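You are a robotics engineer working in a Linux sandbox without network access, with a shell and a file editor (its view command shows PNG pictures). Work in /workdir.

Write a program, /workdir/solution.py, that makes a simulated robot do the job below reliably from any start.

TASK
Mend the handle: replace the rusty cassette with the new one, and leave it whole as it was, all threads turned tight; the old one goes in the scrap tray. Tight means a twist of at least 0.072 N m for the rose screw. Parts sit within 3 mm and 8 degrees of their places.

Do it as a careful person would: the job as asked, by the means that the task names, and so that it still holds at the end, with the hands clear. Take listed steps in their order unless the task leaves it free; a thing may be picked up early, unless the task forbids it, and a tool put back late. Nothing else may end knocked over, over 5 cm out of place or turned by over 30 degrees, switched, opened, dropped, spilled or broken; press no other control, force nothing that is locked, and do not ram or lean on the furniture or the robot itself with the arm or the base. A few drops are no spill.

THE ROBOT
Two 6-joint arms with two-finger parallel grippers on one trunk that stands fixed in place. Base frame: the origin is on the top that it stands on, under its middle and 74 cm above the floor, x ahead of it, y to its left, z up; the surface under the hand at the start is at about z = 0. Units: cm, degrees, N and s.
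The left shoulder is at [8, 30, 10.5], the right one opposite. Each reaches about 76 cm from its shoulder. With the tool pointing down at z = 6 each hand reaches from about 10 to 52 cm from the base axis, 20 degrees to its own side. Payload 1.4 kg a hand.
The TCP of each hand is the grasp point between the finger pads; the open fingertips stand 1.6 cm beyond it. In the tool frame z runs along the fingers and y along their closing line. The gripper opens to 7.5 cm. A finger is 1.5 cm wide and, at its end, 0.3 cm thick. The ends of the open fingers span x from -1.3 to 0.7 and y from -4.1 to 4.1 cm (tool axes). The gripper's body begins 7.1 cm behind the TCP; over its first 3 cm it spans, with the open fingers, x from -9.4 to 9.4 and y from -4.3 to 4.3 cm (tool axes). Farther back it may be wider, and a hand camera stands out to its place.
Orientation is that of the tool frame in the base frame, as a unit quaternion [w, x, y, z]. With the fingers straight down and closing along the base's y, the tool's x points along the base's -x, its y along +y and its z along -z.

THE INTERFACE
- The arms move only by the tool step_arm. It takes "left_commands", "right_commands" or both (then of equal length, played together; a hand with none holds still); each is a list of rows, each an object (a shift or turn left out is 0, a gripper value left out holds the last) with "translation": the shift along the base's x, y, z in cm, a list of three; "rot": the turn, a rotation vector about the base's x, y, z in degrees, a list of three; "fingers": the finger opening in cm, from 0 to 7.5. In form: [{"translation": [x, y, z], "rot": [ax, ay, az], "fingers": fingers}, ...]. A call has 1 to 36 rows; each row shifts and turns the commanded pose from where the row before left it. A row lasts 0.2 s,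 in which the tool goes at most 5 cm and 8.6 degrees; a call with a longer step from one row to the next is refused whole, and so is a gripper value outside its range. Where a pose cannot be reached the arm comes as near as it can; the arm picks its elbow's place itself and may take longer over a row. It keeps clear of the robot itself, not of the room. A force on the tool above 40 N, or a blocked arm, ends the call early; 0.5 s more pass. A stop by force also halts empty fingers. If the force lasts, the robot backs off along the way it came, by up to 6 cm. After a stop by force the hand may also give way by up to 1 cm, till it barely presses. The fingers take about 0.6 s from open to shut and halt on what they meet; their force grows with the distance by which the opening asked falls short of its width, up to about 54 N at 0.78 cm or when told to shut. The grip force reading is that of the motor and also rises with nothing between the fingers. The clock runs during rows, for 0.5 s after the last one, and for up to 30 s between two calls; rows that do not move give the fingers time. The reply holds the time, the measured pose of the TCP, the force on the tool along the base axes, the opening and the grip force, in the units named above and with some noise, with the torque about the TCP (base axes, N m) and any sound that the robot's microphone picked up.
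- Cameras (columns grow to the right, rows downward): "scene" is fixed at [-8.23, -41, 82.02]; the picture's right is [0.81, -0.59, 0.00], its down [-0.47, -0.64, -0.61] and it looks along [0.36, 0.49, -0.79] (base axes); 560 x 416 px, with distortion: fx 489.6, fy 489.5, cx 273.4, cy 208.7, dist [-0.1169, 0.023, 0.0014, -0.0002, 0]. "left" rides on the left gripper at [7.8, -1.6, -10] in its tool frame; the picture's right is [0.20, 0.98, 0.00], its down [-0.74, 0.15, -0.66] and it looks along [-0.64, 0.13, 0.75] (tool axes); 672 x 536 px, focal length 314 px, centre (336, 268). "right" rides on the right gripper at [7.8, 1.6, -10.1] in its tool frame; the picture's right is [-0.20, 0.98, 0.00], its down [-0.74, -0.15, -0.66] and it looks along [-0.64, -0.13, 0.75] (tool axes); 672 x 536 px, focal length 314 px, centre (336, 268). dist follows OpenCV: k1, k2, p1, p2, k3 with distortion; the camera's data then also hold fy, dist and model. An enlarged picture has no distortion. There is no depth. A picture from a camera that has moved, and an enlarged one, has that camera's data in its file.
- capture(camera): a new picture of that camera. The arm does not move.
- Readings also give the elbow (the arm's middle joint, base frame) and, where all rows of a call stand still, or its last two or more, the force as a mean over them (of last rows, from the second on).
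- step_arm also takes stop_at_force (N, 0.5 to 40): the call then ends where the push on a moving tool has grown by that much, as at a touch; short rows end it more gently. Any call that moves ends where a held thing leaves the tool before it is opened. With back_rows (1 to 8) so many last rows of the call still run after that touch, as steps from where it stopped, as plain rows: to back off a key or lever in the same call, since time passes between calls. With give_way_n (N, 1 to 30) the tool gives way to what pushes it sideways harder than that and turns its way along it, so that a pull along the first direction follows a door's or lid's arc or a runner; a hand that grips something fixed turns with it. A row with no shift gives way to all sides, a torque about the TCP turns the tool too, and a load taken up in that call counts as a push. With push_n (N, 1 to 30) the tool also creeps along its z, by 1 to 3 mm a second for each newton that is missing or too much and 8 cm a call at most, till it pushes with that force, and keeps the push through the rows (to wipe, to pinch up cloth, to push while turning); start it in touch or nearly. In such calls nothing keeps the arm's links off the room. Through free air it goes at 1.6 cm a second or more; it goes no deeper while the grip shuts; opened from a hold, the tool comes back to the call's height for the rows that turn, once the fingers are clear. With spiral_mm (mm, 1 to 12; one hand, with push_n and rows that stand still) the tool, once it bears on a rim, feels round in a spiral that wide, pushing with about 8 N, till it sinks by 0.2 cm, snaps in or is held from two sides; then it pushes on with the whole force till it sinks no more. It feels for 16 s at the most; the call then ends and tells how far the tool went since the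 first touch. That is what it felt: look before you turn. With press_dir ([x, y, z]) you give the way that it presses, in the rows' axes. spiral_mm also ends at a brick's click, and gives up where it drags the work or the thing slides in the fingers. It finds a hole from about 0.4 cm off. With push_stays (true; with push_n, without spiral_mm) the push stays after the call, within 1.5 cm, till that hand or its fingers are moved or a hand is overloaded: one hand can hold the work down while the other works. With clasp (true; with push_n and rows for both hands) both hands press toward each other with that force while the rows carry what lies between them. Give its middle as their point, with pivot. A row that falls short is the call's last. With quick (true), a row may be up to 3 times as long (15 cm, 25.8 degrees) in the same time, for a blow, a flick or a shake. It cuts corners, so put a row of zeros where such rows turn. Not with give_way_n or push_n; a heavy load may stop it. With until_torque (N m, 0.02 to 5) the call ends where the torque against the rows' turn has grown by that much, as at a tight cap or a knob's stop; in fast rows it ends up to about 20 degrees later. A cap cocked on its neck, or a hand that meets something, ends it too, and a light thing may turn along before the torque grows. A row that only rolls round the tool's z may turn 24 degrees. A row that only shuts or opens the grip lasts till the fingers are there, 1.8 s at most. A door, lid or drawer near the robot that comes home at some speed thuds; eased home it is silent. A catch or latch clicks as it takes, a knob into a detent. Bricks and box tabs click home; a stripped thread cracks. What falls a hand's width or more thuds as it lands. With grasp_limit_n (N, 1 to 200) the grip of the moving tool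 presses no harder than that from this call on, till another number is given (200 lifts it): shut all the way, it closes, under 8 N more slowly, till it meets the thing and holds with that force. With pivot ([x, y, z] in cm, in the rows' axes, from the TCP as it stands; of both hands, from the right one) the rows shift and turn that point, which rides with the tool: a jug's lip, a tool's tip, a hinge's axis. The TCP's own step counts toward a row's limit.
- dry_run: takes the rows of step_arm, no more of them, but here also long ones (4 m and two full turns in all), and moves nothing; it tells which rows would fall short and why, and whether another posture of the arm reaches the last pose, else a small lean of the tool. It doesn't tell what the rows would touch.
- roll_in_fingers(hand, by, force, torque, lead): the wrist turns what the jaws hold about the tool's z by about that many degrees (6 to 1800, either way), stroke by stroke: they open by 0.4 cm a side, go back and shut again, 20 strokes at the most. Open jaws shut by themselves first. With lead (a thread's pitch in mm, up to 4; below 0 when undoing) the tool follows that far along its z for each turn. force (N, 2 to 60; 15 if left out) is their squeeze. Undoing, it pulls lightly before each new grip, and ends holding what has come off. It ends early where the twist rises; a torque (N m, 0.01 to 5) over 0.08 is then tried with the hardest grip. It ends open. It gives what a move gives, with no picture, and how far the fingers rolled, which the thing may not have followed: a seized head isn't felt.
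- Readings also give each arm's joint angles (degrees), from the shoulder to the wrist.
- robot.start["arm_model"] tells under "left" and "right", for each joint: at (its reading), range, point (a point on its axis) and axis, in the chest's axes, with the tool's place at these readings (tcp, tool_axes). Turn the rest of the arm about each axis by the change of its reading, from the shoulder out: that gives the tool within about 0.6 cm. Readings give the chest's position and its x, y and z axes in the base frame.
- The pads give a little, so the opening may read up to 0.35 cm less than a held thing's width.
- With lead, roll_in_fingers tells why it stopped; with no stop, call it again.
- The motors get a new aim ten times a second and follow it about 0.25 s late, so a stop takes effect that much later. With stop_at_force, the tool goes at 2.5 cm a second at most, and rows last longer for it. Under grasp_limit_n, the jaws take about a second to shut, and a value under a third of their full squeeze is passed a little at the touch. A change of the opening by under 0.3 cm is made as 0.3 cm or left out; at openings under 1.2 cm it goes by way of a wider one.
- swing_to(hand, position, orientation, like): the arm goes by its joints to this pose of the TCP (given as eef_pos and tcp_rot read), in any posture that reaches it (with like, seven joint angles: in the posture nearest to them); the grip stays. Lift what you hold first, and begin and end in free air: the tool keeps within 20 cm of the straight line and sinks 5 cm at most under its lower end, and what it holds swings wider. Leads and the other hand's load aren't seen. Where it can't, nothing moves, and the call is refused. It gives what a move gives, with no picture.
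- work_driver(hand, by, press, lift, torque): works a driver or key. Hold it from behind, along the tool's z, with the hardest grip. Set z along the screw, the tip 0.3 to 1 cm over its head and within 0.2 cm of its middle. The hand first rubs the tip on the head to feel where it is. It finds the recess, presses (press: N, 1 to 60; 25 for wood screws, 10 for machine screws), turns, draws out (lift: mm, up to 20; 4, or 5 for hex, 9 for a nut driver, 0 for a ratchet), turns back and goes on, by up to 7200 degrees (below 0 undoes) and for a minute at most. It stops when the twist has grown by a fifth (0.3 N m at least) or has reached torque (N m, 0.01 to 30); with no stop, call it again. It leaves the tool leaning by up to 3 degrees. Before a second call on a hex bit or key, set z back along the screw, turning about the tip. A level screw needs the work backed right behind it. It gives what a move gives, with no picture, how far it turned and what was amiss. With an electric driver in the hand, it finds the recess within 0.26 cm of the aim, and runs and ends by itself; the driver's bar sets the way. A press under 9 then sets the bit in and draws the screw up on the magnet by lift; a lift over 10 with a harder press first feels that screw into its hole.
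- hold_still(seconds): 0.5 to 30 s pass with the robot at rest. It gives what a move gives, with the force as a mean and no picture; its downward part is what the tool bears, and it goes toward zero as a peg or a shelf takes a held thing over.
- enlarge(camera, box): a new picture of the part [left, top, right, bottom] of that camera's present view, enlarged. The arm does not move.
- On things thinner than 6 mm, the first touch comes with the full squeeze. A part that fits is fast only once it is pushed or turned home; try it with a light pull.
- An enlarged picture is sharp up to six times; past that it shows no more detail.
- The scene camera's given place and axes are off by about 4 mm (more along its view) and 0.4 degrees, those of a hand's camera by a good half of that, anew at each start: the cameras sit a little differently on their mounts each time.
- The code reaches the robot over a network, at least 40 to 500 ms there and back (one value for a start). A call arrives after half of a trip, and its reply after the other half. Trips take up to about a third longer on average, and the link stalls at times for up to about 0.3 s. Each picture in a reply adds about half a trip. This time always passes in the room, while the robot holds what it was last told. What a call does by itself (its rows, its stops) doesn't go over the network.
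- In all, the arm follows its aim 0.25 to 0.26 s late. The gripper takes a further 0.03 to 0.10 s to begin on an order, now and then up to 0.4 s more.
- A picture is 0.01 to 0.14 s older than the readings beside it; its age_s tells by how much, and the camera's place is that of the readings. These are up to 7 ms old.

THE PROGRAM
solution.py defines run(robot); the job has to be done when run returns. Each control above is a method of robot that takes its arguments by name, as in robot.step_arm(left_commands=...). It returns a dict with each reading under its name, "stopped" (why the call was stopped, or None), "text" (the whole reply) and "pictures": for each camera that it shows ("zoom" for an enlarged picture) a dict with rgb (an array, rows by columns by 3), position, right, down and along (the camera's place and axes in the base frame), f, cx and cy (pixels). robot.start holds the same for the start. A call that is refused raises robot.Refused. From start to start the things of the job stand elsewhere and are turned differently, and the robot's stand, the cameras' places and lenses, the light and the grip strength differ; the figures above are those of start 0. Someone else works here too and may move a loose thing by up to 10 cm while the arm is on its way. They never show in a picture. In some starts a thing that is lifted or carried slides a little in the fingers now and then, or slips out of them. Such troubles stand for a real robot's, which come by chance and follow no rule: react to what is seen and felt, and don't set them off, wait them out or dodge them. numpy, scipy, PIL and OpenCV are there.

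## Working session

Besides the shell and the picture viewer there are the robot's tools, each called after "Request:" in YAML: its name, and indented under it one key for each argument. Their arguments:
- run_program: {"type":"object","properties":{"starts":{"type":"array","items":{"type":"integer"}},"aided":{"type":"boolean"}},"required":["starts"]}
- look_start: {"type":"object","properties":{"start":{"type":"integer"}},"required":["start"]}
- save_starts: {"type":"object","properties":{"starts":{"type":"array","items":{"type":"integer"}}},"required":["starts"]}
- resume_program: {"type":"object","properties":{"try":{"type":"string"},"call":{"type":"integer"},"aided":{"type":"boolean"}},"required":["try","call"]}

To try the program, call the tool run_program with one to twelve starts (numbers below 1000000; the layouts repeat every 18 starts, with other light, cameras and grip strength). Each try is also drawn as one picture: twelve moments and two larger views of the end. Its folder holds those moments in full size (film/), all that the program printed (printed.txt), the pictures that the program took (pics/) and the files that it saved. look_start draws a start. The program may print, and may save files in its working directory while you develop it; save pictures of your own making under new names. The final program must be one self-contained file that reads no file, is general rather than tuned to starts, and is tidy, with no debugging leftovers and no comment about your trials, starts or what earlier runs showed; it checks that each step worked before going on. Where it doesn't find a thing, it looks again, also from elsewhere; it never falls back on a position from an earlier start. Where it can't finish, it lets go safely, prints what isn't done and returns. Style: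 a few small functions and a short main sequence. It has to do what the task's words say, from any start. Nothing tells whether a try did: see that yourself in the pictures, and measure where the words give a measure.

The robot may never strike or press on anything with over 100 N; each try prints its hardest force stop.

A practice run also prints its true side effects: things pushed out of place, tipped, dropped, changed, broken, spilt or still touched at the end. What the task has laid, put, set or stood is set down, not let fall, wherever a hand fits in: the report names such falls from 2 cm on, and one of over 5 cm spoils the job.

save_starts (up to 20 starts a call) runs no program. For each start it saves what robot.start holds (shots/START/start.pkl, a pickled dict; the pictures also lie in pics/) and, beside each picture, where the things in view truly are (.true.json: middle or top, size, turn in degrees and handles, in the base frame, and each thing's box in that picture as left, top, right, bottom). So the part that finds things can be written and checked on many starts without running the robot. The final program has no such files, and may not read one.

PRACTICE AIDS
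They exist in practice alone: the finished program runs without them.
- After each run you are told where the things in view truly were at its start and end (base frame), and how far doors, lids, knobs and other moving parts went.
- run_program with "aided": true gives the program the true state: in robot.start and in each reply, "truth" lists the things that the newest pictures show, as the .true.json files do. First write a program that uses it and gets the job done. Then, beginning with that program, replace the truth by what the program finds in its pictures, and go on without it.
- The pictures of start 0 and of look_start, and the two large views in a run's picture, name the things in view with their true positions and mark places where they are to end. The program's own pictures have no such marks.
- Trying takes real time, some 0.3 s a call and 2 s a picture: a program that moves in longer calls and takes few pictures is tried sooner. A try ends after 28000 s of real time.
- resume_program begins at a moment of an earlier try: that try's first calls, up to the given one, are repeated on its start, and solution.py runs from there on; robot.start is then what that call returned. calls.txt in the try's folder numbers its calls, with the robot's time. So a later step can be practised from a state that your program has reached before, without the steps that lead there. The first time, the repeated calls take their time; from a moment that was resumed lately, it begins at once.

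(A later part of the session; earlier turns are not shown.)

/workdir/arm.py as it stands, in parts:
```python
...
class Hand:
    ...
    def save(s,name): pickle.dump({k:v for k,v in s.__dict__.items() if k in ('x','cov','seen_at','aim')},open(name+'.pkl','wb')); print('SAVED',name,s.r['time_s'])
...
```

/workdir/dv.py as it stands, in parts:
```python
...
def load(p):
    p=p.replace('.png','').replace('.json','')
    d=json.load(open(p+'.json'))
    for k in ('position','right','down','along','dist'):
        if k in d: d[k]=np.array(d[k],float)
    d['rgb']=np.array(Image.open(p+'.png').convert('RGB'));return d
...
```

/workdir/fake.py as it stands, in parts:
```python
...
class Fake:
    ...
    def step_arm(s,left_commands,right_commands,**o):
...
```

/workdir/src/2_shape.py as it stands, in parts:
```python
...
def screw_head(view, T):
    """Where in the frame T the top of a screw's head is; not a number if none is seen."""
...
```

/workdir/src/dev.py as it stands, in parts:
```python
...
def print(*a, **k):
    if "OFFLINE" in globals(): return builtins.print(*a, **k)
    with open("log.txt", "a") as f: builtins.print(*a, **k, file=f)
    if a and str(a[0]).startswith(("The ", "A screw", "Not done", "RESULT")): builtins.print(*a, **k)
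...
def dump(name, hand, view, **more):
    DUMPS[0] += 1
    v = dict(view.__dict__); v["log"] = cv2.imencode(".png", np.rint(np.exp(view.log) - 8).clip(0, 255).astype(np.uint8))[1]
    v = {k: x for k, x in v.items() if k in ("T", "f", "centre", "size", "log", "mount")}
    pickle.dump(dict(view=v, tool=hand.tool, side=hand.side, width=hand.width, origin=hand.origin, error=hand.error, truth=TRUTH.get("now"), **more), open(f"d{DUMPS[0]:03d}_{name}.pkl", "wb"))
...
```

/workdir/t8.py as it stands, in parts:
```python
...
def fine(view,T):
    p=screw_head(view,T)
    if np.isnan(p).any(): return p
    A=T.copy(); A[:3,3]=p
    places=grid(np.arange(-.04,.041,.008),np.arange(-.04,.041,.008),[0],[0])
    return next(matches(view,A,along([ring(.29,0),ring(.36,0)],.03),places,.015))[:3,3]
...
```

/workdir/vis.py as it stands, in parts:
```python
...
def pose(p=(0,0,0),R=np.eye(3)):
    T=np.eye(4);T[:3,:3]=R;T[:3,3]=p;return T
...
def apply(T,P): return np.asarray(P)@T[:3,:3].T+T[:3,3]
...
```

```bash
cd /workdir; cat src/2_see.py; cat x7.py x6.py scan.sh off.py
```

```text
# ---------------------------------------------------------------- pictures

class View:
    """A picture with its camera's pose T; log holds the colours' logarithms."""

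    def __init__(self, picture):
        u, _, vt = np.linalg.svd(np.transpose([picture["right"], picture["down"], picture["along"]]))
        self.T = pose(picture["position"], u @ vt)
        self.f, self.centre = picture["f"], np.array([picture["cx"], picture["cy"]]) - .5
        rgb = np.ascontiguousarray(picture["rgb"])
        if picture.get("dist") is not None:
            K = np.array([[self.f, 0, self.centre[0]], [0, picture["fy"], self.centre[1]], [0, 0, 1]])
            rgb = cv2.undistort(rgb, K, np.array(picture["dist"], float))
        self.size = np.array(rgb.shape[1::-1])
        self.log = np.log(rgb.astype(np.float32) + 8)

    def project(self, points, camera=None):
        c = apply(inv(self.T if camera is None else camera), points)
        return self.centre + self.f * c[..., :2] / np.maximum(c[..., 2:], .5)

    def rays(self, pixels):
        xy = (np.asarray(pixels, float) - self.centre) / self.f
        return np.concatenate([xy, np.ones_like(xy[..., :1])], -1)

    def hit(self, pixels, z, camera=None):
        """Where the pixels' rays meet the plane at height z."""
        T = self.T if camera is None else camera
        rays = self.rays(pixels) @ T[:3, :3].T
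        return T[:3, 3] + rays * (z - T[2, 3]) / rays[..., 2:]

    def shows(self, pixels, margin=3):
        return np.all((pixels > margin) & (pixels < self.size - 1 - margin), axis=-1)

    def scale(self, point):
        """Pixels a cm at the point."""
        return self.f / max(apply(inv(self.T), point)[2], 1)

    def blurred(self, sigma):
        return cv2.GaussianBlur(self.log, (0, 0), sigma)


def sample(image, pixels):
    return np.concatenate([cv2.remap(image, rows, None, cv2.INTER_LINEAR, borderMode=cv2.BORDER_REPLICATE)
                           for rows in np.array_split(pixels.astype(np.float32), len(pixels) // 30000 + 1)])


def placed(points, places):
    """The points at each of the places (x, y, z, yaw)."""
    turned = (points[:, 0] + 1j * points[:, 1]) * np.exp(1j * np.radians(places[:, 3:]))
    return np.stack([turned.real, turned.imag, 0 * turned.real + points[:, 2]], -1) + places[:, None, :3]


def mean_at(view, image, points, places, unseen):
    """For each place, the image's mean over the points."""
    pixels = view.project(placed(points, places))
    return np.where(view.shows(pixels), sample(image, pixels), unseen).mean(1)


def match_door(view, places):
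    """The place that best shows a white slab with a dark brown handle on it and none round it."""
    image = view.blurred(1)
    pale, light = image[..., 2] - image[..., 0], image[..., 1]
    bright = light > np.percentile(light, 60) - .7
    wood, white = np.percentile(pale[bright], [20, 97])
    slab = np.clip((pale - wood) / (white - wood) * 3 - 1, 0, 1).astype(np.float32) * bright
    brown = (~bright & (pale < (wood + white) / 2)).astype(np.float32)
    table = (1 - slab) * np.where(bright, 1, .5).astype(np.float32)
    points = grid(np.arange(-8, 8.1, 2), np.linspace(-7, 16, 12), [DOOR_TOP])
    within = outside(points, -7, 7, -6, 15) == 0
    handle = np.r_[grid([-1.5, 0, 1.5], [-1.5, 0, 1.5], [6.1]), grid([0], np.arange(11), [9.8])]
    score = (mean_at(view, slab, points[within], places, .4) + mean_at(view, table, points[~within], places, .5)
             + .7 * mean_at(view, brown, handle, places, .2))
    return flat(*places[score.argmax()])


def door_edges(view, reach):
    """The edges of the door's top, each as (number, two rays through it, its doubt in pixels)."""
    image = view.blurred(.8)
    pixels = view.project(grid(np.linspace(-5, 5, 15), np.linspace(-4, 13, 21), [DOOR_TOP]))
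    pixels = pixels[view.shows(pixels)]
    if len(pixels) < 10:
        return []
    colours = sample(image, pixels[None])[0]
    white = np.median(colours[colours[:, 2] >= np.percentile(colours[:, 2], 90) - .2], axis=0)
    edges = []
    for k in range(4):
        a, b = DOOR[k], DOOR[(k + 1) % 4]
        points = np.linspace(a, b, 100)[2:-2]
        points = points[view.shows(view.project(points), -reach / 2)]
        pixels = view.project(points)
        if len(points) < 12 or norm(pixels[-1] - pixels[0]) < 30:
            continue
        normal = unit(pixels[-1] - pixels[0])[::-1] * [1, -1]
        normal *= np.sign(normal @ (view.project(points[0] + np.cross(b - a, [0, 0, .01])) - pixels[0]))
        face = np.mean((view.project(points - [0, 0, DOOR_TOP]) - pixels) @ normal)
        found = white_edge(view, image, white, pixels[0], pixels[-1], normal, reach, face > 4)
        if found is not None:
            edges.append((k, unit(view.rays(found)), .3 if face < 0 else 3 if face < 5 else .6))
    return edges


def white_edge(view, image, white, start, end, normal, reach, innermost):
    """Two pixels on the straight line near start-end at which the white ends, or None."""
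    count = int(norm(end - start) / 3)
    base, offsets, each = np.linspace(start, end, count), np.arange(-reach - 6, reach + 7), np.arange(count)
    pixels = base[:, None] + offsets[:, None] * normal
    profile = sample(image, pixels)
    drop = -np.gradient(profile[..., 1:].mean(-1), axis=1)
    inner, outer = np.roll(profile, 3, 1), np.roll(profile, -4, 1)
    votes = (np.clip(drop / .03, 0, 1) * view.shows(pixels) * (outer[..., 0] > inner[..., 0] - .8)
             * (abs(inner[..., 2] - inner[..., 0] - white[2] + white[0]) < .13) * (inner[..., 2] > white[2] - .6))
    ends = grid(*[np.arange(2 * reach + 1) + 6] * 2)
    lines = np.rint(np.linspace(ends[:, 0], ends[:, 1], count).T).astype(int)
    score = (votes * (1 + drop))[each, lines].sum(1)
    best, rivals = score.argmax(), score * np.all(ends < ends[score.argmax()] - 3, axis=1)
    if innermost and rivals.max() > score[best] / 2:
        best = rivals.argmax()
    near = lines[best][:, None] + np.arange(-2, 3)
    peak = near[each, drop[each[:, None], near].argmax(1)]
    before, at, after = (drop[each, peak + i] for i in (-1, 0, 1))
    offset = offsets[peak] + (before - after) / 2 / np.minimum(before - 2 * at + after, -1e-6)
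    good = (votes[each, peak] > .4) & (at >= before) & (at >= after)
    for tolerance in (1.5, 1, .7, .7):
        if good.sum() < max(10, count / 6):
            return None
        line = np.polyfit(each[good], offset[good], 1)
        good &= abs(np.polyval(line, each) - offset) < tolerance
    along = each[good].mean() + each[good].std() * np.array([-1, 1])
    return start + np.outer(along / (count - 1), end - start) + np.outer(np.polyval(line, along), normal)


def edge_misfit(camera, edges):
    return np.concatenate([rays @ camera[:3, :3].T @ unit(np.cross(DOOR[k] - camera[:3, 3], DOOR[(k + 1) % 4] - DOOR[k]))
                           * 314 / doubt for k, rays, doubt in edges])


def fingertip(view):
    """The pixel of the near corner of the dark finger in an enlarged picture, or None."""
    red = view.blurred(1.5)[..., 0]
    finger, ground = np.percentile(red, [8, 60])
    labels, _ = ndimage.label(red < .35 * finger + .65 * ground)
    if not labels[-1].any():
        return None
    rows, columns = np.nonzero(labels == np.bincount(labels[-1][labels[-1] > 0]).argmax())
    points = view.hit(np.c_[columns, rows], TIP, view.mount)
    front = points[:, 0].max()
    if not .3 < np.ptp(points[points[:, 0] > front - .4, 1]) < .85:
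        return None
    return view.project([front, points[points[:, 0] > front - .06, 1].mean(), TIP], view.mount)


_l = Job.line_up_screws; _low = Job.lower_screws
EXTRA = [np.zeros(3)]
def truth_screws(job):
    job.hand.zoom([0, 0, 6], 3)
    S = spindle(); P = [t for t in TRUTH["now"] if t["name"] == "rose plate"][0]
    return [(t["tilt"], t["foot_top_z"][0]) for t in sorted(TRUTH["now"], key=lambda t: -t.get("centre", [0, 0])[1]) if t["name"] == "rose screw"], P["tilt"], P["foot_top_z"][0]
def lower_screws(job, place):
    hand = job.hand
    goal = _low(job, place)
    rng = np.random.default_rng(int(abs(job.origin).sum() * 1000))
    a, r = rng.uniform(0, 6.28), 0
    for k in range(14):
        e = np.array([np.cos(a), np.sin(a), 0]) * r
        g = about(apply(goal @ job.held, [0, 0, .4]), np.degrees([e[1], -e[0], 0]) / HANGS) @ goal
        if k:
            for h in (1.5, 1.2): job.lower(raised(g, h), .3); hand.turn_to(g)
        h = .95
        for _ in range(12):
            hand.move(raised(g, h), speed=.3)
            ts, pt, pz = truth_screws(job)
            if pz <= 5.1 and (max(t[1] for t in ts) <= 3.4 or pz <= 5.0) or max(t[0] for t in ts) > pt + 4: break
            h -= max(.05, pz - 5.2)
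        ok = len(ts) == 2 and max(t[0] for t in ts) <= pt + 2 and max(t[1] for t in ts) <= 3.4
        hand.step([{}]); v = hand.look()
        _step = hand.step; hand.step = lambda *a, **k: None; hand.turn_to(g); del hand.step
        left = np.radians([hand.turn[1], -hand.turn[0]]) * HANGS
        print("PECK", k, "OK " if ok else "BAD", round(r, 2), "e", e[:2], "actual", e[:2] + left, "yawerr", round(-hand.turn[2], 1), ts, pt, pz)
        if len(ts) < 2 or max(t[0] for t in ts) > 25: raise KeyError("thrown")
        for force in (15, 25):
            if hand.move(raised(g, 1.9), speed=.3, stop_at_force=force): break
        ts, pt, pz = truth_screws(job)
        if min(t[1] for t in ts) < 3.6: raise KeyError("stuck")
        if ok: r += .03
        else: a, r = rng.uniform(0, 6.28), 0
        plate, push = job.line_up_screws(place)
        goal = pose(.25 * push) @ plate @ inv(job.held)
    raise KeyError("done")
Job.lower_screws = lower_screws
def recover(job, part, _r=Job.recover):
    if part is job.plate and job.held is not None and job.hand.tool[2,3] < 9 and on_spindle(job.hand.tool): raise KeyError("failed")
    _r(job, part)
Job.recover = recover
Job.scrap = lambda job, part: None
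_m = Job.mount
Job.mount = lambda job, part: _m(job, part) if part is not job.new else None
_l = Job.line_up_screws
def fine_heads(job, top):
    return np.array(job.heads(top))[:, :2]
def truth_screws():
    S = spindle()
    return [(t["tilt"], t["foot_top_z"][0], round(t["centre"][0]-S[0],1), round(t["centre"][1]-S[1],1)) for t in sorted(TRUTH["now"], key=lambda t: -t.get("centre", [0, 0])[1]) if t["name"] == "rose screw"]
def line_up_screws(job, goal, height):
    goal = _l(job, goal, height); hand = job.hand
    if height > 1:
        base = raised(goal, height)
        for d in ([.4, 0], [-.4, 0], [0, .4], [0, -.4], [0, 0]):
            hand.move(pose([*d, 0]) @ base, speed=.2)
            o = fine_heads(job, TIGHT_TOP + (hand.tool - goal)[2, 3])
            print("RANGE", d, o.ravel(), (hand.tool - base)[:3, 3], rotvec(hand.tool[:3, :3] @ base[:3, :3].T), hand.force)
        return _l(job, goal, height)
    rng = np.random.default_rng(int(abs(job.origin).sum() * 1000))
    for k in range(14):
        a, r = rng.uniform(0, 6.28), (0 if k < 4 or k % 2 else rng.uniform(.05, .2))
        d = np.array([np.cos(a), np.sin(a), 0]) * r
        if r: hand.settle(raised(pose(d) @ goal, .9), .03)
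        o = fine_heads(job, TIGHT_TOP + (hand.tool - goal)[2, 3]); t0 = hand.tool
        fast = rng.random() < .5
        dz = .3 - (t0 - goal)[2, 3]
        n = 2 if fast else 8
        hand.step([{"translation": [0, 0, dz / n]}] * n + [{}], **({"stop_at_force": 8} if fast else {})); hand.aim = raised(hand.aim, dz)
        e = fine_heads(job, LOOSE_TOP); ts = truth_screws()
        print("PECK", k, "F" if fast else "S", round(r, 2), "pre", o.ravel(), "drift", (hand.tool - t0)[:3, 3], rotvec(hand.tool[:3, :3] @ t0[:3, :3].T), "post", e.ravel(), ts)
        if len(ts) < 2 or max(t[0] for t in ts) > 30: raise Failed("thrown")
        up = hand.move(raised(goal, .95), speed=.2, stop_at_force=6)
        fine_heads(job, TIGHT_TOP + (hand.tool - goal)[2, 3]); ts = truth_screws()
        print("   UP", up, round((hand.tool - goal)[2, 3], 2), hand.force, ts)
        if min(t[1] for t in ts) < 3.5: print("STUCK"); raise KeyError("stuck")
        goal = _l(job, goal, height)
    raise KeyError("done")
Job.line_up_screws = line_up_screws
def recover(job, part, _r=Job.recover):
    if part is job.plate and job.held is not None and job.hand.tool[2,3] < 8: raise KeyError("thrown")
    _r(job, part)
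Job.recover = recover
Job.scrap = lambda job, part: None
_m = Job.mount
Job.mount = lambda job, part: _m(job, part) if part is not job.new else None
cat > solution.py <<F
import numpy as np
from scipy.spatial.transform import Rotation
def R(s): w,x,y,z=s["right_tcp_rot"]; return Rotation.from_quat([x,y,z,w])
def run(robot):
    s0=robot.start if "right_tcp_rot" in robot.start else robot.step_arm(right_commands=[{}],left_commands=[{}])
    robot.step_arm(right_commands=[{"translation":[0,0,.4]},{"translation":[$3,$4,0],"rot":[$1,$2,0]},{},{"translation":[0,0,-.3]},{}],left_commands=[{}]*5,pivot=[0,0,-1.5])
    out=[]
    for k in range(5):
        s=robot.step_arm(right_commands=[{"translation":[0,0,-.15]}],left_commands=[{}])
        r=robot.enlarge(camera="right",box=[230,190,440,358])
        t=sorted((t for t in r["truth"] if t["name"] in("rose screw","rose plate")),key=lambda t:-t["centre"][1])
        out.append(" ".join(f'{x["tilt"]}/{x["foot_top_z"][0]}' for x in t))
        if k==2: print(np.degrees((R(s)*R(s0).inv()).as_rotvec()).round(1),np.subtract(s["right_eef_pos"],s0["right_eef_pos"]).round(2))
    print(" | ".join(out),[x["centre"] for x in t])
F
"""offline helpers: from off import *"""
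import glob,os,sys,json
OFFLINE=1
exec(''.join(open(f).read() for f in sorted(glob.glob('/workdir/src/[1-4]_*.py')))+open('/workdir/src/dev.py').read())
from PIL import Image
def dump(*a,**k): pass
def ld(f):
    d=pickle.load(open(f,'rb')); v=View.__new__(View); v.__dict__.update(d['view']); v.rgb=cv2.imdecode(v.log,1); v.log=np.log(v.rgb.astype(np.float32)+8); d['view']=v; return d
def sheet(ims,cols,out='/workdir/tmp/a.png',sc=1):
    ims=[cv2.resize(np.ascontiguousarray(i),None,fx=sc,fy=sc,interpolation=cv2.INTER_AREA) for i in ims]
    h=max(i.shape[0] for i in ims);w=max(i.shape[1] for i in ims);M=np.zeros((h*((len(ims)+cols-1)//cols),w*cols,3),np.uint8)
    for k,i in enumerate(ims): M[h*(k//cols):h*(k//cols)+i.shape[0],w*(k%cols):w*(k%cols)+i.shape[1]]=i
    Image.fromarray(M).save(out)
def rgb(v,gamma=1): return (255*((np.exp(v.log)-8).clip(0,255)/255)**gamma).astype(np.uint8)
def dots(im,uv,c=(255,0,255),r=1):
    for q in np.reshape(uv,(-1,2)): cv2.circle(im,tuple(int(x) for x in np.rint(q)),r,c,-1)
    return im
def label(im,t): cv2.putText(im,str(t),(5,28),0,.9,(0,255,0),2); return im
```

```bash
cd /workdir; for d in runs/038_* runs/035_* runs/040_*; do echo "$d $(grep -h 'PLAN plate' $d/log.txt | tr '\n' ';' | cut -c1-110) | $(grep -h '^PECK 0' $d/log.txt | cut -c1-10) $(grep -h '^PECK 0' $d/log.txt | grep -o '\[(.*') $(grep -h -m1 '^truly' $d/log.txt | cut -c1-150)"; done
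```

```text
runs/038_start112 PLAN plate left yaw -30 lean 14 555.6 call 254;PLAN plate right yaw -45 lean 0 594.5 call 277; | PECK 0 S 0 [(0, 3.3, np.float64(0.0), np.float64(1.8)), (33, 4.2, np.float64(-0.3), np.float64(-1.6))] 
runs/038_start115 PLAN plate right yaw -30 lean 0 530.2 call 231;PLAN plate right yaw -75 lean 0 557.8 call 249; | PECK 0 S 0 [(0, 3.3, np.float64(0.0), np.float64(1.8)), (0, 3.3, np.float64(0.0), np.float64(-1.8))] 
runs/038_start116 PLAN plate left yaw -165 lean 0 408.4 call 197;PLAN plate left yaw -30 lean 0 437.8 call 220; | PECK 0 S 0 [(0, 3.3, np.float64(0.0), np.float64(1.8)), (0, 3.3, np.float64(0.0), np.float64(-1.8))] 
runs/038_start118 PLAN plate right yaw -15 lean 0 518.9 call 229;PLAN plate right yaw -60 lean 0 549.5 call 250; | PECK 0 S 0 [(0, 3.3, np.float64(0.0), np.float64(1.8)), (0, 3.3, np.float64(0.0), np.float64(-1.8))] 
runs/038_start119 PLAN plate left yaw -30 lean 7 440.3 call 198;PLAN plate left yaw -75 lean 7 469.3 call 221; | PECK 0 F 0 [(11, 3.4, np.float64(0.1), np.float64(1.9)), (11, 3.4, np.float64(0.1), np.float64(-1.8))] 
runs/038_start121 PLAN plate right yaw 45 lean 0 510.3 call 237;PLAN plate right yaw -15 lean 0 540.3 call 258; | PECK 0 F 0 [(5, 3.2, np.float64(0.2), np.float64(1.9)), (0, 3.3, np.float64(0.0), np.float64(-1.8))] 
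runs/038_start122 PLAN plate right yaw 45 lean 14 498.8 call 256;PLAN plate right yaw -60 lean 0 524.8 call 277; | PECK 0 S 0 [(0, 3.3, np.float64(0.0), np.float64(1.8)), (0, 3.3, np.float64(0.0), np.float64(-1.8))] 
runs/038_start125 PLAN plate right yaw 30 lean 0 512.8 call 231;PLAN plate right yaw -15 lean 0 544.2 call 254; | PECK 0 F 0 [(0, 3.3, np.float64(0.0), np.float64(1.8)), (0, 3.3, np.float64(0.0), np.float64(-1.8))] 
runs/038_start126 PLAN plate right yaw 15 lean 0 484.8 call 239;PLAN plate right yaw 90 lean 0 511.8 call 260; | PECK 0 S 0 [(0, 3.3, np.float64(0.0), np.float64(1.8)), (0, 3.3, np.float64(0.0), np.float64(-1.8))] 
runs/038_start127 PLAN plate left yaw -165 lean 0 393.9 call 189;PLAN plate left yaw -29 lean 0 421.0 call 209; | PECK 0 S 0 [(0, 3.3, np.float64(0.0), np.float64(1.8)), (0, 3.3, np.float64(0.0), np.float64(-1.8))] 
runs/035_start110 PLAN plate right yaw 30 lean 0 455.7 call 206;PLAN plate right yaw -15 lean 0 647.2 call 299; |   truly          [([0.0, 0.0, 4.0], 0, 3.5, -90.0), ([0.0, 0.0, 4.9], 0, 4.5, -90.0), ([0.0, 1.8, 4.7], 0, 3.3, -52.0), ([0.0, -1.8, 4.7], 0, 3.3, -68.0
runs/035_start118 PLAN plate right yaw -15 lean 0 519.3 call 229;PLAN plate right yaw -60 lean 0 643.4 call 302; |   truly          [([0.0, 0.0, 4.0], 0, 3.5, 90.0), ([0.0, 0.0, 4.9], 0, 4.5, -90.0), ([-0.2, 1.8, 4.9], 12, 3.4, 38.0), ([0.0, -1.8, 4.7], 0, 3.3, -83.0
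runs/035_start120 PLAN plate right yaw 15 lean 0 449.2 call 217;PLAN plate right yaw 60 lean 0 535.4 call 282; |   truly          [([0.0, 0.0, 4.0], 0, 3.5, -90.0), ([0.0, 0.0, 4.9], 0, 4.5, -87.0), ([0.0, 1.8, 4.7], 0, 3.3, 17.0), ([0.0, -1.8, 4.7], 0, 3.3, -72.0)
runs/035_start121 PLAN plate right yaw 45 lean 0 513.3 call 241;PLAN plate right yaw -15 lean 0 662.3 call 336; |   truly          [([0.0, 0.0, 4.0], 0, 3.5, -90.0), ([0.0, 0.0, 4.9], 0, 4.5, -91.0), ([0.0, 1.8, 4.7], 0, 3.3, -65.0), ([0.0, -1.8, 4.7], 0, 3.3, -19.0
runs/035_start122 PLAN plate right yaw 45 lean 14 475.1 call 234;PLAN plate right yaw -60 lean 0 574.0 call 301; |   truly          [([0.0, 0.0, 4.0], 0, 3.5, 91.0), ([0.0, 0.0, 4.9], 0, 4.5, -91.0), ([0.0, 1.8, 4.7], 0, 3.3, 55.0), ([0.0, -1.8, 4.7], 0, 3.3, -121.0)
runs/035_start123  |   
runs/035_start124 PLAN plate left yaw -150 lean 0 482.2 call 240;PLAN plate left yaw -15 lean 0 591.1 call 320; |   truly          [([0.0, 0.0, 4.0], 0, 3.5, -90.0), ([0.0, 0.0, 4.9], 0, 4.5, 90.0), ([0.0, -1.8, 4.7], 0, 3.3, 144.0), ([0.0, 1.8, 4.7], 0, 3.3, -143.0
runs/035_start125 PLAN plate right yaw 30 lean 0 505.2 call 232;PLAN plate right yaw -15 lean 0 645.1 call 318; |   truly          [([0.0, 0.0, 4.0], 0, 3.5, 85.0), ([0.0, 0.0, 4.9], 0, 4.5, -90.0), ([0.1, 2.0, 5.8], 18, 4.3, 119.0)] [0.3 0.8 0.6]
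runs/035_start126 PLAN plate right yaw 15 lean 0 472.0 call 227;PLAN plate right yaw -270 lean 0 569.6 call 293; |   truly          [([0.0, 0.0, 4.0], 0, 3.5, -90.0), ([0.0, 0.0, 4.9], 0, 4.5, 90.0), ([-0.2, -1.8, 4.9], 11, 3.4, -162.0), ([0.0, 1.8, 4.7], 0, 3.3, 22.
runs/035_start127 PLAN plate left yaw -165 lean 0 389.7 call 184;PLAN plate left yaw -30 lean 0 475.7 call 250; |   truly          [([0.0, 0.0, 4.0], 0, 3.5, 90.0), ([0.0, 0.0, 4.9], 0, 4.5, -90.0), ([0.0, 1.8, 4.7], 0, 3.3, -33.0), ([0.0, -1.8, 4.7], 0, 3.3, 8.0)] 
runs/035_start130 PLAN plate left yaw -30 lean 14 514.4 call 255;PLAN plate left yaw -75 lean 14 614.1 call 324; |   truly          [([0.0, 0.0, 4.0], 0, 3.5, -90.0), ([0.0, 0.0, 4.9], 0, 4.5, -88.0), ([0.0, 1.8, 4.7], 0, 3.3, 32.0), ([0.0, -1.8, 4.7], 0, 3.3, -159.0
runs/035_start133 PLAN plate right yaw -30 lean 0 474.9 call 230;PLAN plate right yaw -60 lean 0 569.0 call 293; |   truly          [([0.0, 0.0, 4.0], 0, 3.5, 90.0), ([0.0, 0.0, 4.9], 0, 4.5, 90.0), ([0.0, -1.8, 4.7], 0, 3.3, 175.0), ([0.0, 1.8, 4.7], 0, 3.3, 79.0)] 
runs/040_start112 PLAN plate left yaw -30 lean 14 547.5 call 250;PLAN plate left yaw -75 lean 14 589.3 call 276; | PECK 0 OK  [(3, 3.3), (4, 3.4)] 3 4.9 
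runs/040_start119 PLAN plate left yaw -30 lean 7 428.9 call 190;PLAN plate left yaw -75 lean 7 456.7 call 209; | PECK 0 OK  [(0, 3.3), (0, 3.3)] 1 4.9 
```

```bash
cd /workdir; cat > solution.py <<'F'
import numpy as np
def T(robot):
    r=robot.enlarge(camera="right",box=[200,170,470,385])
    t=sorted((t for t in r["truth"] if t["name"] in("rose screw","rose plate")),key=lambda t:-t["centre"][1])
    return " ".join(f'{x["tilt"]}/{x["foot_top_z"][0]}/{x["yaw"]:.0f}' for x in t)
def run(robot):
    s=robot.step_arm(right_commands=[{"fingers":0},{},{},{},{},{}],left_commands=[{}]*6,grasp_limit_n=4)
    print(s["right_grip_width"],s["right_finger_force"],T(robot))
    for k in range(7):
        s=robot.step_arm(right_commands=[{"translation":[0,0,-.08]}],left_commands=[{}])
        print(s["right_eef_pos"][2],T(robot))
F
```

```text
(no output)
```

Request:
resume_program:
  try: "038_start112"
  call: 332
  aided: true

```text
start 112: the program ran to its end; ended at 677 s after 16 calls; force stops 0; side effects: handle plate is still touched; picture: runs/043_start112/film.png
truly, at the start (base frame, cm): new cassette middle [13.8, -6.8, 0.5], turned -51.0 degrees; rose cover middle [28.0, -2.5, 4.8], turned -90.0 degrees; door lever middle [28.0, 2.4, 8.1], turned -90.0 degrees; handle scrap top [36.3, 20.9, 0.4], turned -111.0 degrees; scrap tray middle [36.3, 20.9, 1.1], turned -111.0 degrees; cross screwdriver middle [21.3, 31.2, 1.5], turned -109.0 degrees; door handle leaflet middle [57.9, 0.4, 13.3], turned -80.0 degrees
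truly, at the end (base frame, cm): new cassette middle [13.8, -6.8, 0.5], turned -51.0 degrees; rose plate middle [28.0, -2.5, 5.3], turned -90.0 degrees; rose screw middle [28.0, -0.7, 4.7], turned 19.0 degrees; rose screw middle [28.0, -4.3, 4.7], turned -139.0 degrees; rose cover middle [24.1, 4.5, 4.8], turned -90.0 degrees; door lever middle [33.6, -5.2, 2.8], turned -90.0 degrees; rusty cassette middle [28.0, -2.5, 4.0], turned -90.0 degrees; cross screwdriver middle [21.3, 31.2, 1.5], turned -109.0 degrees; scrap tray middle [36.3, 20.9, 1.1], turned -111.0 degrees; door handle leaflet middle [57.9, 0.4, 13.3], turned -80.0 degrees
4.9 7.7 0/3.8/19 0/5.5/-90 0/3.8/-140
7.92 0/3.8/19 0/5.5/-90 0/3.8/-140
7.86 0/3.7/19 0/5.4/-90 0/3.7/-140
7.71 0/3.6/19 0/5.3/-90 0/3.6/-140
7.56 0/3.4/19 0/5.1/-90 0/3.4/-139
7.56 0/3.4/19 0/5.1/-90 0/3.4/-139
7.5 0/3.4/19 0/5.1/-90 0/3.4/-139
7.44 0/3.3/19 0/4.9/-90 0/3.3/-139
```

```bash
cd /workdir; sed -i 's/,grasp_limit_n=4)/)/' solution.py
```

```text
(no output)
```

Request:
resume_program:
  try: "038_start112"
  call: 332
  aided: true

```text
start 112: the program ran to its end; ended at 677 s after 16 calls; force stops 0; side effects: handle plate is still touched; picture: runs/044_start112/film.png
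truly, at the start (base frame, cm): new cassette middle [13.8, -6.8, 0.5], turned -51.0 degrees; rose cover middle [28.0, -2.5, 4.8], turned -90.0 degrees; door lever middle [28.0, 2.4, 8.1], turned -90.0 degrees; handle scrap top [36.3, 20.9, 0.4], turned -111.0 degrees; scrap tray middle [36.3, 20.9, 1.1], turned -111.0 degrees; cross screwdriver middle [21.3, 31.2, 1.5], turned -109.0 degrees; door handle leaflet middle [57.9, 0.4, 13.3], turned -80.0 degrees
truly, at the end (base frame, cm): new cassette middle [13.8, -6.8, 0.5], turned -51.0 degrees; rose plate middle [28.0, -2.5, 5.3], turned -90.0 degrees; rose screw middle [28.0, -0.7, 4.7], turned 19.0 degrees; rose screw middle [28.0, -4.3, 4.7], turned -143.0 degrees; rose cover middle [24.1, 4.5, 4.8], turned -90.0 degrees; door lever middle [33.6, -5.2, 2.8], turned -90.0 degrees; rusty cassette middle [28.0, -2.5, 4.0], turned -90.0 degrees; cross screwdriver middle [21.3, 31.2, 1.5], turned -109.0 degrees; scrap tray middle [36.3, 20.9, 1.1], turned -111.0 degrees; door handle leaflet middle [57.9, 0.4, 13.3], turned -80.0 degrees
4.83 59.4 0/3.8/19 0/5.5/-90 0/3.8/-140
7.93 0/3.8/19 0/5.4/-90 0/3.7/-140
7.79 0/3.6/19 0/5.3/-90 0/3.6/-140
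7.71 0/3.6/19 0/5.2/-90 0/3.6/-140
7.57 0/3.4/19 0/5.1/-90 0/3.4/-143
7.58 0/3.4/19 0/5.1/-90 0/3.4/-143
7.53 0/3.4/19 0/5.1/-90 0/3.4/-143
7.39 0/3.3/19 0/4.9/-90 0/3.3/-143
```

```bash
cd /workdir; cat t8.py; OMP_NUM_THREADS=1 timeout 300 python3 t8.py 2>&1 | tail -30 | cut -c1-200; grep -h -A3 'PECK 0' runs/038_start112/log.txt | cut -c1-250; sed -n '330,336p' runs/038_start112/calls.txt | cut -c1-300
```

```text
from off import *
from multiprocessing import Pool
def fine(view,T):
    p=screw_head(view,T)
    if np.isnan(p).any(): return p
    A=T.copy(); A[:3,3]=p
    places=grid(np.arange(-.04,.041,.008),np.arange(-.04,.041,.008),[0],[0])
    return next(matches(view,A,along([ring(.29,0),ring(.36,0)],.03),places,.015))[:3,3]
def one(run):
    out=[]
    for f in sorted(glob.glob(f'{run}/d*_locate.pkl')+glob.glob(f'{run}/d*_held.pkl')):
        d=pickle.load(open(f,'rb'))
        if d['part']!='plate' or d['found'] is None: continue
        T=d['found']
        if on_spindle(T) and T[2,3]<4.8:
            if out: break
            continue
        d=ld(f); v=d['view']
        o=np.array([apply(inv(T),fine(v,T@pose([0,y,1.2])))-[0,y,1.2] for y in SCREWS])
        c=apply(inv(T),v.T[:3,3]); r=np.array([[0,y,1.2] for y in SCREWS])-c
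        out.append((o[:,:2],r[:,:2]/-r[:,2:],T[2,3],os.path.basename(f)))
    return run,out
if __name__=='__main__':
    R=Pool(2).map(one,sorted(glob.glob('runs/03[458]_start*')))
    pickle.dump(R,open('tmp/own.pkl','wb'))
    A=[];b=[]
    for run,out in R:
        if len(out)<4: continue
        o=np.array([x[0] for x in out[1:4]]); s=np.array([x[1] for x in out[1:4]])
        if np.isnan(o).any(): continue
        do=(o-o.mean(0)).ravel(); ds=(s-s.mean(0)).ravel()
        if abs(do).max()>.1: print('odd',run); continue
        A+=list(ds); b+=list(do)
        print(run[5:],o[0].ravel(),o[-1].ravel(),s[0].mean(0),s[-1].mean(0))
    A=np.array(A);b=np.array(b);h=A@b/(A@A);print('h',h,'rms',b.std(),(b-h*A).std())
odd runs/034_start111
odd runs/034_start112
odd runs/034_start113
odd runs/034_start114
odd runs/034_start115
odd runs/034_start116
odd runs/034_start117
odd runs/034_start119
odd runs/035_start110
odd runs/035_start118
odd runs/035_start120
odd runs/035_start121
odd runs/035_start122
odd runs/035_start124
odd runs/035_start125
odd runs/035_start126
odd runs/035_start127
odd runs/035_start130
odd runs/035_start133
odd runs/038_start112
odd runs/038_start115
odd runs/038_start116
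odd runs/038_start118
odd runs/038_start119
odd runs/038_start121
odd runs/038_start122
odd runs/038_start125
odd runs/038_start126
odd runs/038_start127
h nan rms nan nan
PECK 0 S 0 pre [ 0.02  0.   -0.   -0.05] drift [-0.01  0.05 -0.83] [ 0.    0.12 -0.11] post [ 0.02  0.05 -0.35  0.33] [(0, 3.3, np.float64(0.0), np.float64(1.8)), (33, 4.2, np.float64(-0.3), np.float64(-1.6))]
The plate: thrown.
Traceback (most recent call last):
  File "solution.py", line 1045, in bring
330 663.1 s enlarge
331 663.9 s enlarge
332 664.3 s enlarge
333 667.3 s step_arm
334 667.6 s enlarge
```

```bash
cd /workdir; python3 - <<'F'
s=open('t8.py').read()
s=s.replace("apply(inv(T),fine(v,T@pose([0,y,1.2])))-[0,y,1.2]","screw_head(v,T@pose([0,y,1.2]))").replace(",s[0].mean(0),s[-1].mean(0))",")").replace("o[0].ravel(),o[-1].ravel()","o.mean(0).ravel()")
open('t8.py','w').write(s)
F
OMP_NUM_THREADS=1 timeout 500 python3 t8.py 2>&1 | tail -31 | cut -c1-100
```

```text
034_start109 [ 0.02  0.01  0.01 -0.01]
034_start111 [-0.05  0.03 -0.05  0.01]
034_start112 [-0.    0.04  0.2   0.02]
034_start113 [-0.05  0.    0.07 -0.03]
034_start114 [-0.13  0.    0.11 -0.04]
034_start115 [-0.05  0.02  0.04 -0.06]
034_start116 [-0.04 -0.06  0.04 -0.04]
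034_start117 [ 0.02  0.01  0.01 -0.03]
034_start119 [-0.07 -0.03 -0.06 -0.04]
035_start110 [-0.01  0.01 -0.05  0.  ]
035_start118 [-0.01 -0.03  0.01 -0.06]
035_start120 [ 0.07 -0.01 -0.11 -0.07]
035_start121 [-0.05 -0.03 -0.03 -0.06]
035_start122 [-0.05  0.02  0.01  0.05]
035_start124 [ 0.03  0.    0.04 -0.02]
035_start125 [ 0.01 -0.05  0.04 -0.07]
035_start126 [-0.01 -0.02 -0.02 -0.02]
035_start127 [ 0.03  0.    0.04 -0.06]
035_start130 [ 0.03  0.01 -0.08 -0.07]
035_start133 [0.   0.03 0.02 0.03]
038_start112 [-0.02 -0.03 -0.03 -0.09]
038_start115 [-0.05  0.02 -0.01 -0.01]
038_start116 [ 0.02  0.01  0.02 -0.02]
038_start118 [-0.03 -0.04  0.01 -0.05]
038_start119 [-0.05  0.01 -0.04 -0.03]
038_start121 [-0.06 -0.01 -0.03 -0.01]
038_start122 [-0.04  0.04 -0.01 -0.01]
038_start125 [ 0.03 -0.01 -0.03 -0.03]
038_start126 [-0.   -0.02 -0.03 -0.01]
038_start127 [-0.01 -0.07 -0.05 -0.08]
h 0.0050185067723259045 rms 0.009607904451907767 0.00955862945490552
```

```bash
cd /workdir; cat > solution.py <<'F'
import numpy as np,pickle
L=[]
def T(robot,s):
    r=robot.enlarge(camera="right",box=[230,190,440,358]); L.append((s["right_eef_pos"],s["right_force"],r["pictures"]["zoom"]))
    t=sorted((t for t in r["truth"] if t["name"] in("rose screw","rose plate")),key=lambda t:-t["centre"][1])
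    return f'{s["right_eef_pos"][2]} '+" ".join(f'{x["tilt"]}/{x["foot_top_z"][0]}/{x["yaw"]:.0f}' for x in t)
def run(robot):
    out=[]
    for dz in [-.08]*4+[.08]*4+[-.08]*5+[.08]*4+[-.08]*6+[.08]*5:
        s=robot.step_arm(right_commands=[{"translation":[0,0,dz]}],left_commands=[{}])
        out.append(T(robot,s))
    pickle.dump(L,open("L.pkl","wb")); open("out.txt","w").write("\n".join(out))
F
```

```text
(no output)
```

Request:
resume_program:
  try: "038_start112"
  call: 332
  aided: true

```text
start 112: the program ran to its end; ended at 704 s after 56 calls; force stops 0; side effects: handle plate is still touched; picture: runs/045_start112/film.png
truly, at the start (base frame, cm): new cassette middle [13.8, -6.8, 0.5], turned -51.0 degrees; rose cover middle [28.0, -2.5, 4.8], turned -90.0 degrees; door lever middle [28.0, 2.4, 8.1], turned -90.0 degrees; handle scrap top [36.3, 20.9, 0.4], turned -111.0 degrees; scrap tray middle [36.3, 20.9, 1.1], turned -111.0 degrees; cross screwdriver middle [21.3, 31.2, 1.5], turned -109.0 degrees; door handle leaflet middle [57.9, 0.4, 13.3], turned -80.0 degrees
truly, at the end (base frame, cm): new cassette middle [13.8, -6.8, 0.5], turned -51.0 degrees; rose plate middle [28.0, -2.5, 5.6], turned -90.0 degrees; rose screw middle [28.0, -0.7, 4.9], turned 18.0 degrees; rose screw middle [28.0, -4.3, 4.9], turned -105.0 degrees; rose cover middle [24.1, 4.5, 4.8], turned -90.0 degrees; door lever middle [33.6, -5.2, 2.8], turned -90.0 degrees; rusty cassette middle [28.0, -2.5, 4.0], turned -90.0 degrees; cross screwdriver middle [21.3, 31.2, 1.5], turned -109.0 degrees; scrap tray middle [36.3, 20.9, 1.1], turned -111.0 degrees; door handle leaflet middle [57.9, 0.4, 13.3], turned -80.0 degrees
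```

```bash
cd /workdir; cat runs/045_start112/out.txt; echo; python3 - <<'F'
import pickle,numpy as np
from PIL import Image
L=pickle.load(open('/workdir/runs/045_start112/L.pkl','rb'))
Image.fromarray(np.array(L[0][2]['rgb'])).save('/workdir/tmp/a.png')
F
```

```text
7.9 0/3.8/19 0/5.5/-90 0/3.8/-140
7.84 0/3.7/19 0/5.4/-90 0/3.7/-140
7.73 0/3.6/19 0/5.3/-90 0/3.6/-140
7.6 0/3.4/18 0/5.1/-90 0/3.5/-105
7.6 0/3.4/18 0/5.1/-90 0/3.4/-105
7.66 0/3.5/18 0/5.2/-90 0/3.5/-105
7.82 0/3.6/18 0/5.3/-90 0/3.6/-105
7.84 0/3.7/18 0/5.4/-90 0/3.7/-105
7.84 0/3.7/18 0/5.4/-90 0/3.7/-105
7.83 0/3.7/18 0/5.3/-90 0/3.7/-105
7.75 0/3.6/18 0/5.3/-90 0/3.6/-105
7.57 0/3.4/18 0/5.1/-90 0/3.4/-105
7.54 0/3.4/18 0/5.1/-90 0/3.4/-105
7.59 0/3.4/18 0/5.1/-90 0/3.4/-105
7.75 0/3.5/18 0/5.2/-90 0/3.5/-105
7.81 0/3.6/18 0/5.3/-90 0/3.7/-105
7.85 0/3.7/18 0/5.4/-90 0/3.7/-105
7.85 0/3.7/18 0/5.4/-90 0/3.7/-105
7.83 0/3.7/18 0/5.4/-90 0/3.7/-105
7.82 0/3.7/18 0/5.3/-90 0/3.7/-105
7.69 0/3.4/18 0/5.1/-90 0/3.4/-105
7.65 0/3.4/18 0/5.1/-90 0/3.4/-105
7.6 0/3.4/18 0/5.1/-90 0/3.4/-105
7.6 0/3.4/18 0/5.1/-90 0/3.4/-105
7.61 0/3.4/18 0/5.1/-90 0/3.4/-105
7.61 0/3.4/18 0/5.1/-90 0/3.4/-105
7.63 0/3.4/18 0/5.1/-90 0/3.4/-105
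7.67 0/3.5/18 0/5.2/-90 0/3.5/-105
```

View /workdir/tmp/a.png

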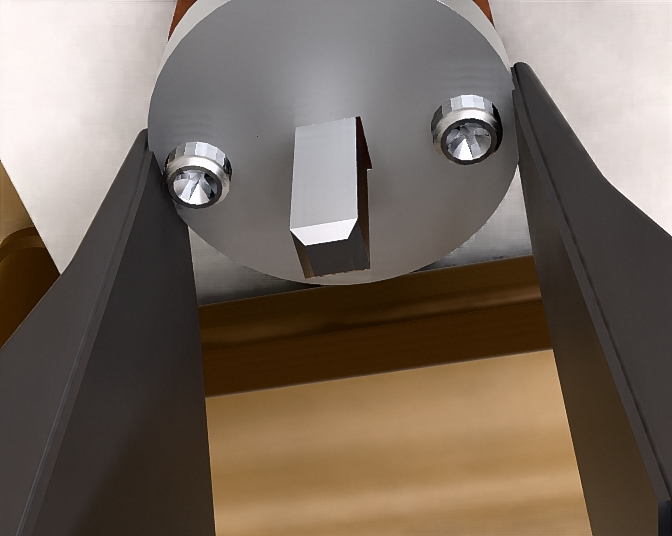

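```bash
cd /workdir; cat > t10.py <<'F'
from off import *
L=pickle.load(open(sys.argv[1]+'/L.pkl','rb'))
def circ(im,c,r0=27):
    g=cv2.GaussianBlur(np.log(np.array(im)[...,1].astype(np.float32)+8),(0,0),1)
    return g
g0=None
def shift(a,b,c,r,mask):
    x,y=c; T=a[y-r:y+r+1,x-r:x+r+1]; S=b[y-r-14:y+r+15,x-r-14:x+r+15]
    m=cv2.matchTemplate(S,T,cv2.TM_SQDIFF,mask=mask); j,i=np.unravel_index(m.argmin(),m.shape)
    f=lambda u,v,w:(u-w)/2/(u-2*v+w)
    return np.array([i-14+f(*m[j,i-1:i+2]),j-14+f(*m[j-1:j+2,i])])
G=[circ(l[2]['rgb'],0) for l in L]
Y,X=np.mgrid[-36:37,-36:37]; R=np.hypot(X,Y); mask=((R>22)&(R<33)).astype(np.float32)
for k,g in enumerate(G):
    print(k,L[k][0],shift(G[0],g,(194,185),36,mask),shift(G[0],g,(468,140),36,mask),shift(G[0],g,(400,255),36,np.ones_like(mask)))
F
python3 t10.py runs/045_start112 | head -14
```

```text
0 [27.47, -0.05, 7.9] [-0.   -0.01] [-0.02 -0.03] [ 0. -0.]
1 [27.5, -0.07, 7.84] [0.24 0.01] [-0.12 -0.04] [ 0.18 -0.23]
2 [27.46, -0.04, 7.73] [-0.14  0.04] [-0.01 -0.04] [-0.08  0.22]
3 [27.55, -0.08, 7.6] [1.96 0.82] [-0.24 -0.31] [-0.02  1.78]
4 [27.55, -0.08, 7.6] [1.84 0.33] [-0.19 -0.34] [-0.65  4.24]
5 [27.54, -0.08, 7.66] [2.24 0.27] [-0.37 -0.33] [ 0.08 -0.01]
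6 [27.55, -0.1, 7.82] [1.94 0.19] [-0.25 -0.34] [-0.83 -0.2 ]
7 [27.57, -0.1, 7.84] [2.04 0.06] [-0.2  -0.34] [-0.95  0.25]
8 [27.57, -0.1, 7.84] [1.86 0.03] [-0.12 -0.37] [-1.64  0.81]
9 [27.54, -0.07, 7.83] [2.04 0.04] [-0.2  -0.37] [-0.99  0.24]
10 [27.5, -0.02, 7.75] [2.08 0.03] [-0.22 -0.4 ] [-0.95 -0.26]
11 [27.53, -0.08, 7.57] [2.91 0.11] [-0.26 -0.33] [0.8  6.99]
12 [27.57, -0.08, 7.54] [3.1  0.08] [-0.3 -0.4] [-0.51  4.34]
13 [27.52, -0.04, 7.59] [3.06 0.07] [-0.27 -0.4 ] [-0.7   1.54]
```

```bash
cd /workdir; grep -B22 -A12 -m1 'PECK 0' runs/040_start112/log.txt | cut -c1-210; echo; grep -B9 -A1 -m1 'PECK 0' runs/040_start119/log.txt | cut -c1-210;  grep 'PECK\|own' runs/040_start119/log.txt | cut -c1-150
```

```text
   stop: stopped in row 7 (left hand): the force on the tool changed by as much as was as [-6.55 14.79  5.51]
   lowered [-0.1 -1.   0.8] [ 0.01 -0.04  0.05] [ 0.01  0.28 -0.09]
   see plate [-6.44 14.44  3.5 ] -45 -> [-0.01  0.09  0.06] [ 0.   0.1 -0.4] 0.95 | err [0.  0.  0.1] -0 
=== STEP 9 bring after call 276 t 589.3
PLAN plate left yaw -75 lean 14 589.3 call 276
   door left 4 of 4 0.9 [-0.   -0.02 -0.01] [-0.01  0.01 -0.06]
   see plate [-6.45 14.53  3.56] -45 -> [ 0.   -0.02 -0.01] [-0.  0.  0.] 0.96 | err [0.1 0.  0.1] -0 
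   lowered [-0.4  0.   0.4] [0.06 0.01 0.12] [-0.06 -0.15 -0.18]
   gripped 4.85 [-0.12  0.49  0.  ] [-0.02  0.04  0.06]
   lifted 4.85 [-0.8  0.6 -1.1] [ 0.09 -0.1   0.1 ]
   to [0.  0.  4.5] 0 yaw -30 601.5 call 285
   door left 4 of 4 0.5 [-0.05 -0.01  0.01] [ 0.07  0.01 -0.11]
   see plate [-0.02  0.09  9.26] -0 -> [-0.01 -0.01  0.  ] [-0.   0.1  0.6] 0.84 | err [-0.  -0.   0.1] 0 
   own [0.01 0.04] [-0.   -0.02] yaw 0.1 corner [-0.04 -0.04]
   lowered [ 1.  -0.6 -1.1] [-0.03 -0.02  0.07] [ 0.02  0.19 -0.4 ]
   lowered [ 0.7  1.2 -0.2] [0.07 0.12 0.07] [ 0.33 -0.34 -0.31]
   turn 3 1.8 read [0.07 0.12 2.27] bend [ 0.17  0.11 -0.05  0.12 -0.03  0.18] turn [-0.45  0.37  0.13] [ 0.7  1.2 -0.2]
   lowered [ 0.   0.5 -0.1] [0.12 0.13 0.21] [-0.13  0.25 -0.16]
   turn 3 1.6 read [0.12 0.13 1.91] bend [ 0.16  0.11 -0.03  0.15 -0.11  0.1 ] turn [-0.03 -0.14  0.06] [ 0.   0.5 -0.1]
   lowered [ 1.2 -0.2  0.2] [0.12 0.17 0.08] [-0.13  0.25 -0.16]
   turn 3 1.1 read [0.12 0.17 1.28] bend [ 0.11  0.11 -0.03  0.13 -0.12  0.08] turn [ 0.   -0.13  0.08] [ 1.2 -0.2  0.2]
   turn 3 1.3 read [0.1  0.22 0.73] bend [ 0.12  0.11 -0.04  0.18 -0.04  0.08] turn [-0.37  0.1  -0.44] [ 0.36 -0.31 -0.7 ]
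PECK 0 OK  0 e [-0. -0.] actual [0.   0.01] yawerr 0.4 [(3, 3.3), (4, 3.4)] 3 4.9
   own [-0.3   0.06] [-0.16  0.11] yaw -2.3 corner [ 0.02 -0.02]
   lowered [-1.2 -1.9  0.7] [-0.28  0.26  0.08] [0.19 0.64 0.95]
   turn 3 0.2 read [-0.28  0.26  1.58] bend [-0.02  0.03 -0.03  0.12 -0.04 -0.06] turn [-0.32 -0.6  -0.89] [-1.2 -1.9  0.7]
   stop: stopped in row 2 (left hand): the force on the tool changed by as much as was as [-0.46  0.25  8.03]
   lowered [-0.5  0.1 -1.3] [-0.35  0.25  0.37] [-0.25  0.27  0.78]
   lowered [-1.5  1.  -0.4] [-0.29  0.19 -0.09] [ 1.08  1.03 -0.14]
   turn 3 0.2 read [-0.29  0.19  1.11] bend [ 0.01  0.04 -0.05  0.11  0.   -0.01] turn [-1.19 -1.04  0.14] [-1.5  1.  -0.4]
   turn 3 0.2 read [-0.24  0.25  0.74] bend [-0.04 -0.    0.03  0.12 -0.08 -0.12] turn [ 0.32  0.74 -0.22] [-2.91 -2.    7.05]
PECK 1 BAD 0.03 e [-0.03 -0.01] actual [-0.   -0.02] yawerr 0.2 [(11, 3.5), (4, 3.6)] 2 5.2
   stop: stopped in row 5 (left hand): the force on the tool changed by as much as was as [-0.33  0.18  7.39]
The plate: its screws do not hang right.
Traceback (most recent call last):

   own [-0.   -0.04] [ 0.07 -0.07] yaw -1.1 corner [-0.03  0.03]
   lowered [-1.1  0.9 -1.4] [ 0.05 -0.01  0.02] [-0.41 -0.23 -0.22]
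   lowered [ 2.1 -0.1 -0.7] [ 0.19 -0.27 -0.05] [-0.62 -0.53 -0.35]
   turn 3 0.3 read [ 0.19 -0.27  2.15] bend [ 0.03  0.05 -0.02  0.04 -0.06  0.08] turn [0.59 0.58 0.27] [ 2.1 -0.1 -0.7]
   lowered [ 1.  -0.3  0. ] [ 0.19 -0.31  0.04] [-0.44 -0.57  0.14]
   turn 3 0.8 read [ 0.19 -0.31  1.74] bend [ 0.09  0.08 -0.    0.06 -0.17  0.11] turn [ 0.38  0.74 -0.24] [ 1.  -0.3  0. ]
   lowered [ 0.7 -1.   0.2] [ 0.24 -0.26  0.12] [-0.07 -0.2  -0.11]
   turn 3 0.2 read [ 0.24 -0.26  1.32] bend [ 0.01  0.04  0.02  0.04 -0.15 -0.  ] turn [0.04 0.36 0.12] [ 0.7 -1.   0.2]
   turn 3 0.3 read [ 0.3  -0.22  0.46] bend [-0.05  0.01  0.02 -0.02 -0.12 -0.09] turn [-0.17 -0.56  0.08] [ 0.44  0.04 -0.43]
PECK 0 OK  0 e [0. 0.] actual [-0.02  0.01] yawerr -0.1 [(0, 3.3), (0, 3.3)] 1 4.9
   stop: stopped in row 4 (left hand): the force on the tool changed by as much as was as [-0.13  0.02  6.94]
   own [-0.   -0.04] [ 0.07 -0.07] yaw -1.1 corner [-0.03  0.03]
PECK 0 OK  0 e [0. 0.] actual [-0.02  0.01] yawerr -0.1 [(0, 3.3), (0, 3.3)] 1 4.9
   own [-0.04  0.01] [ 0.05 -0.01] yaw -1.5 corner [-0.03 -0.03]
PECK 1 BAD 0.03 e [0.03 0.  ] actual [0.03 0.01] yawerr 0.2 [(13, 3.4), (0, 3.3)] 1 4.9
   own [0.07 0.05] [0.27 0.1 ] yaw -3.2 corner [-0.02 -0.02]
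PECK 2 BAD 0 e [0. 0.] actual [0.01 0.01] yawerr -0.3 [(4, 3.5), (4, 3.5)] 4 5.0
   own [0.01 0.08] [0.22 0.14] yaw -3.5 corner [-0.02 -0.02]
PECK 3 BAD 0 e [ 0. -0.] actual [ 0.01 -0.  ] yawerr -0.2 [(4, 3.4), (4, 3.6)] 4 5.0
```

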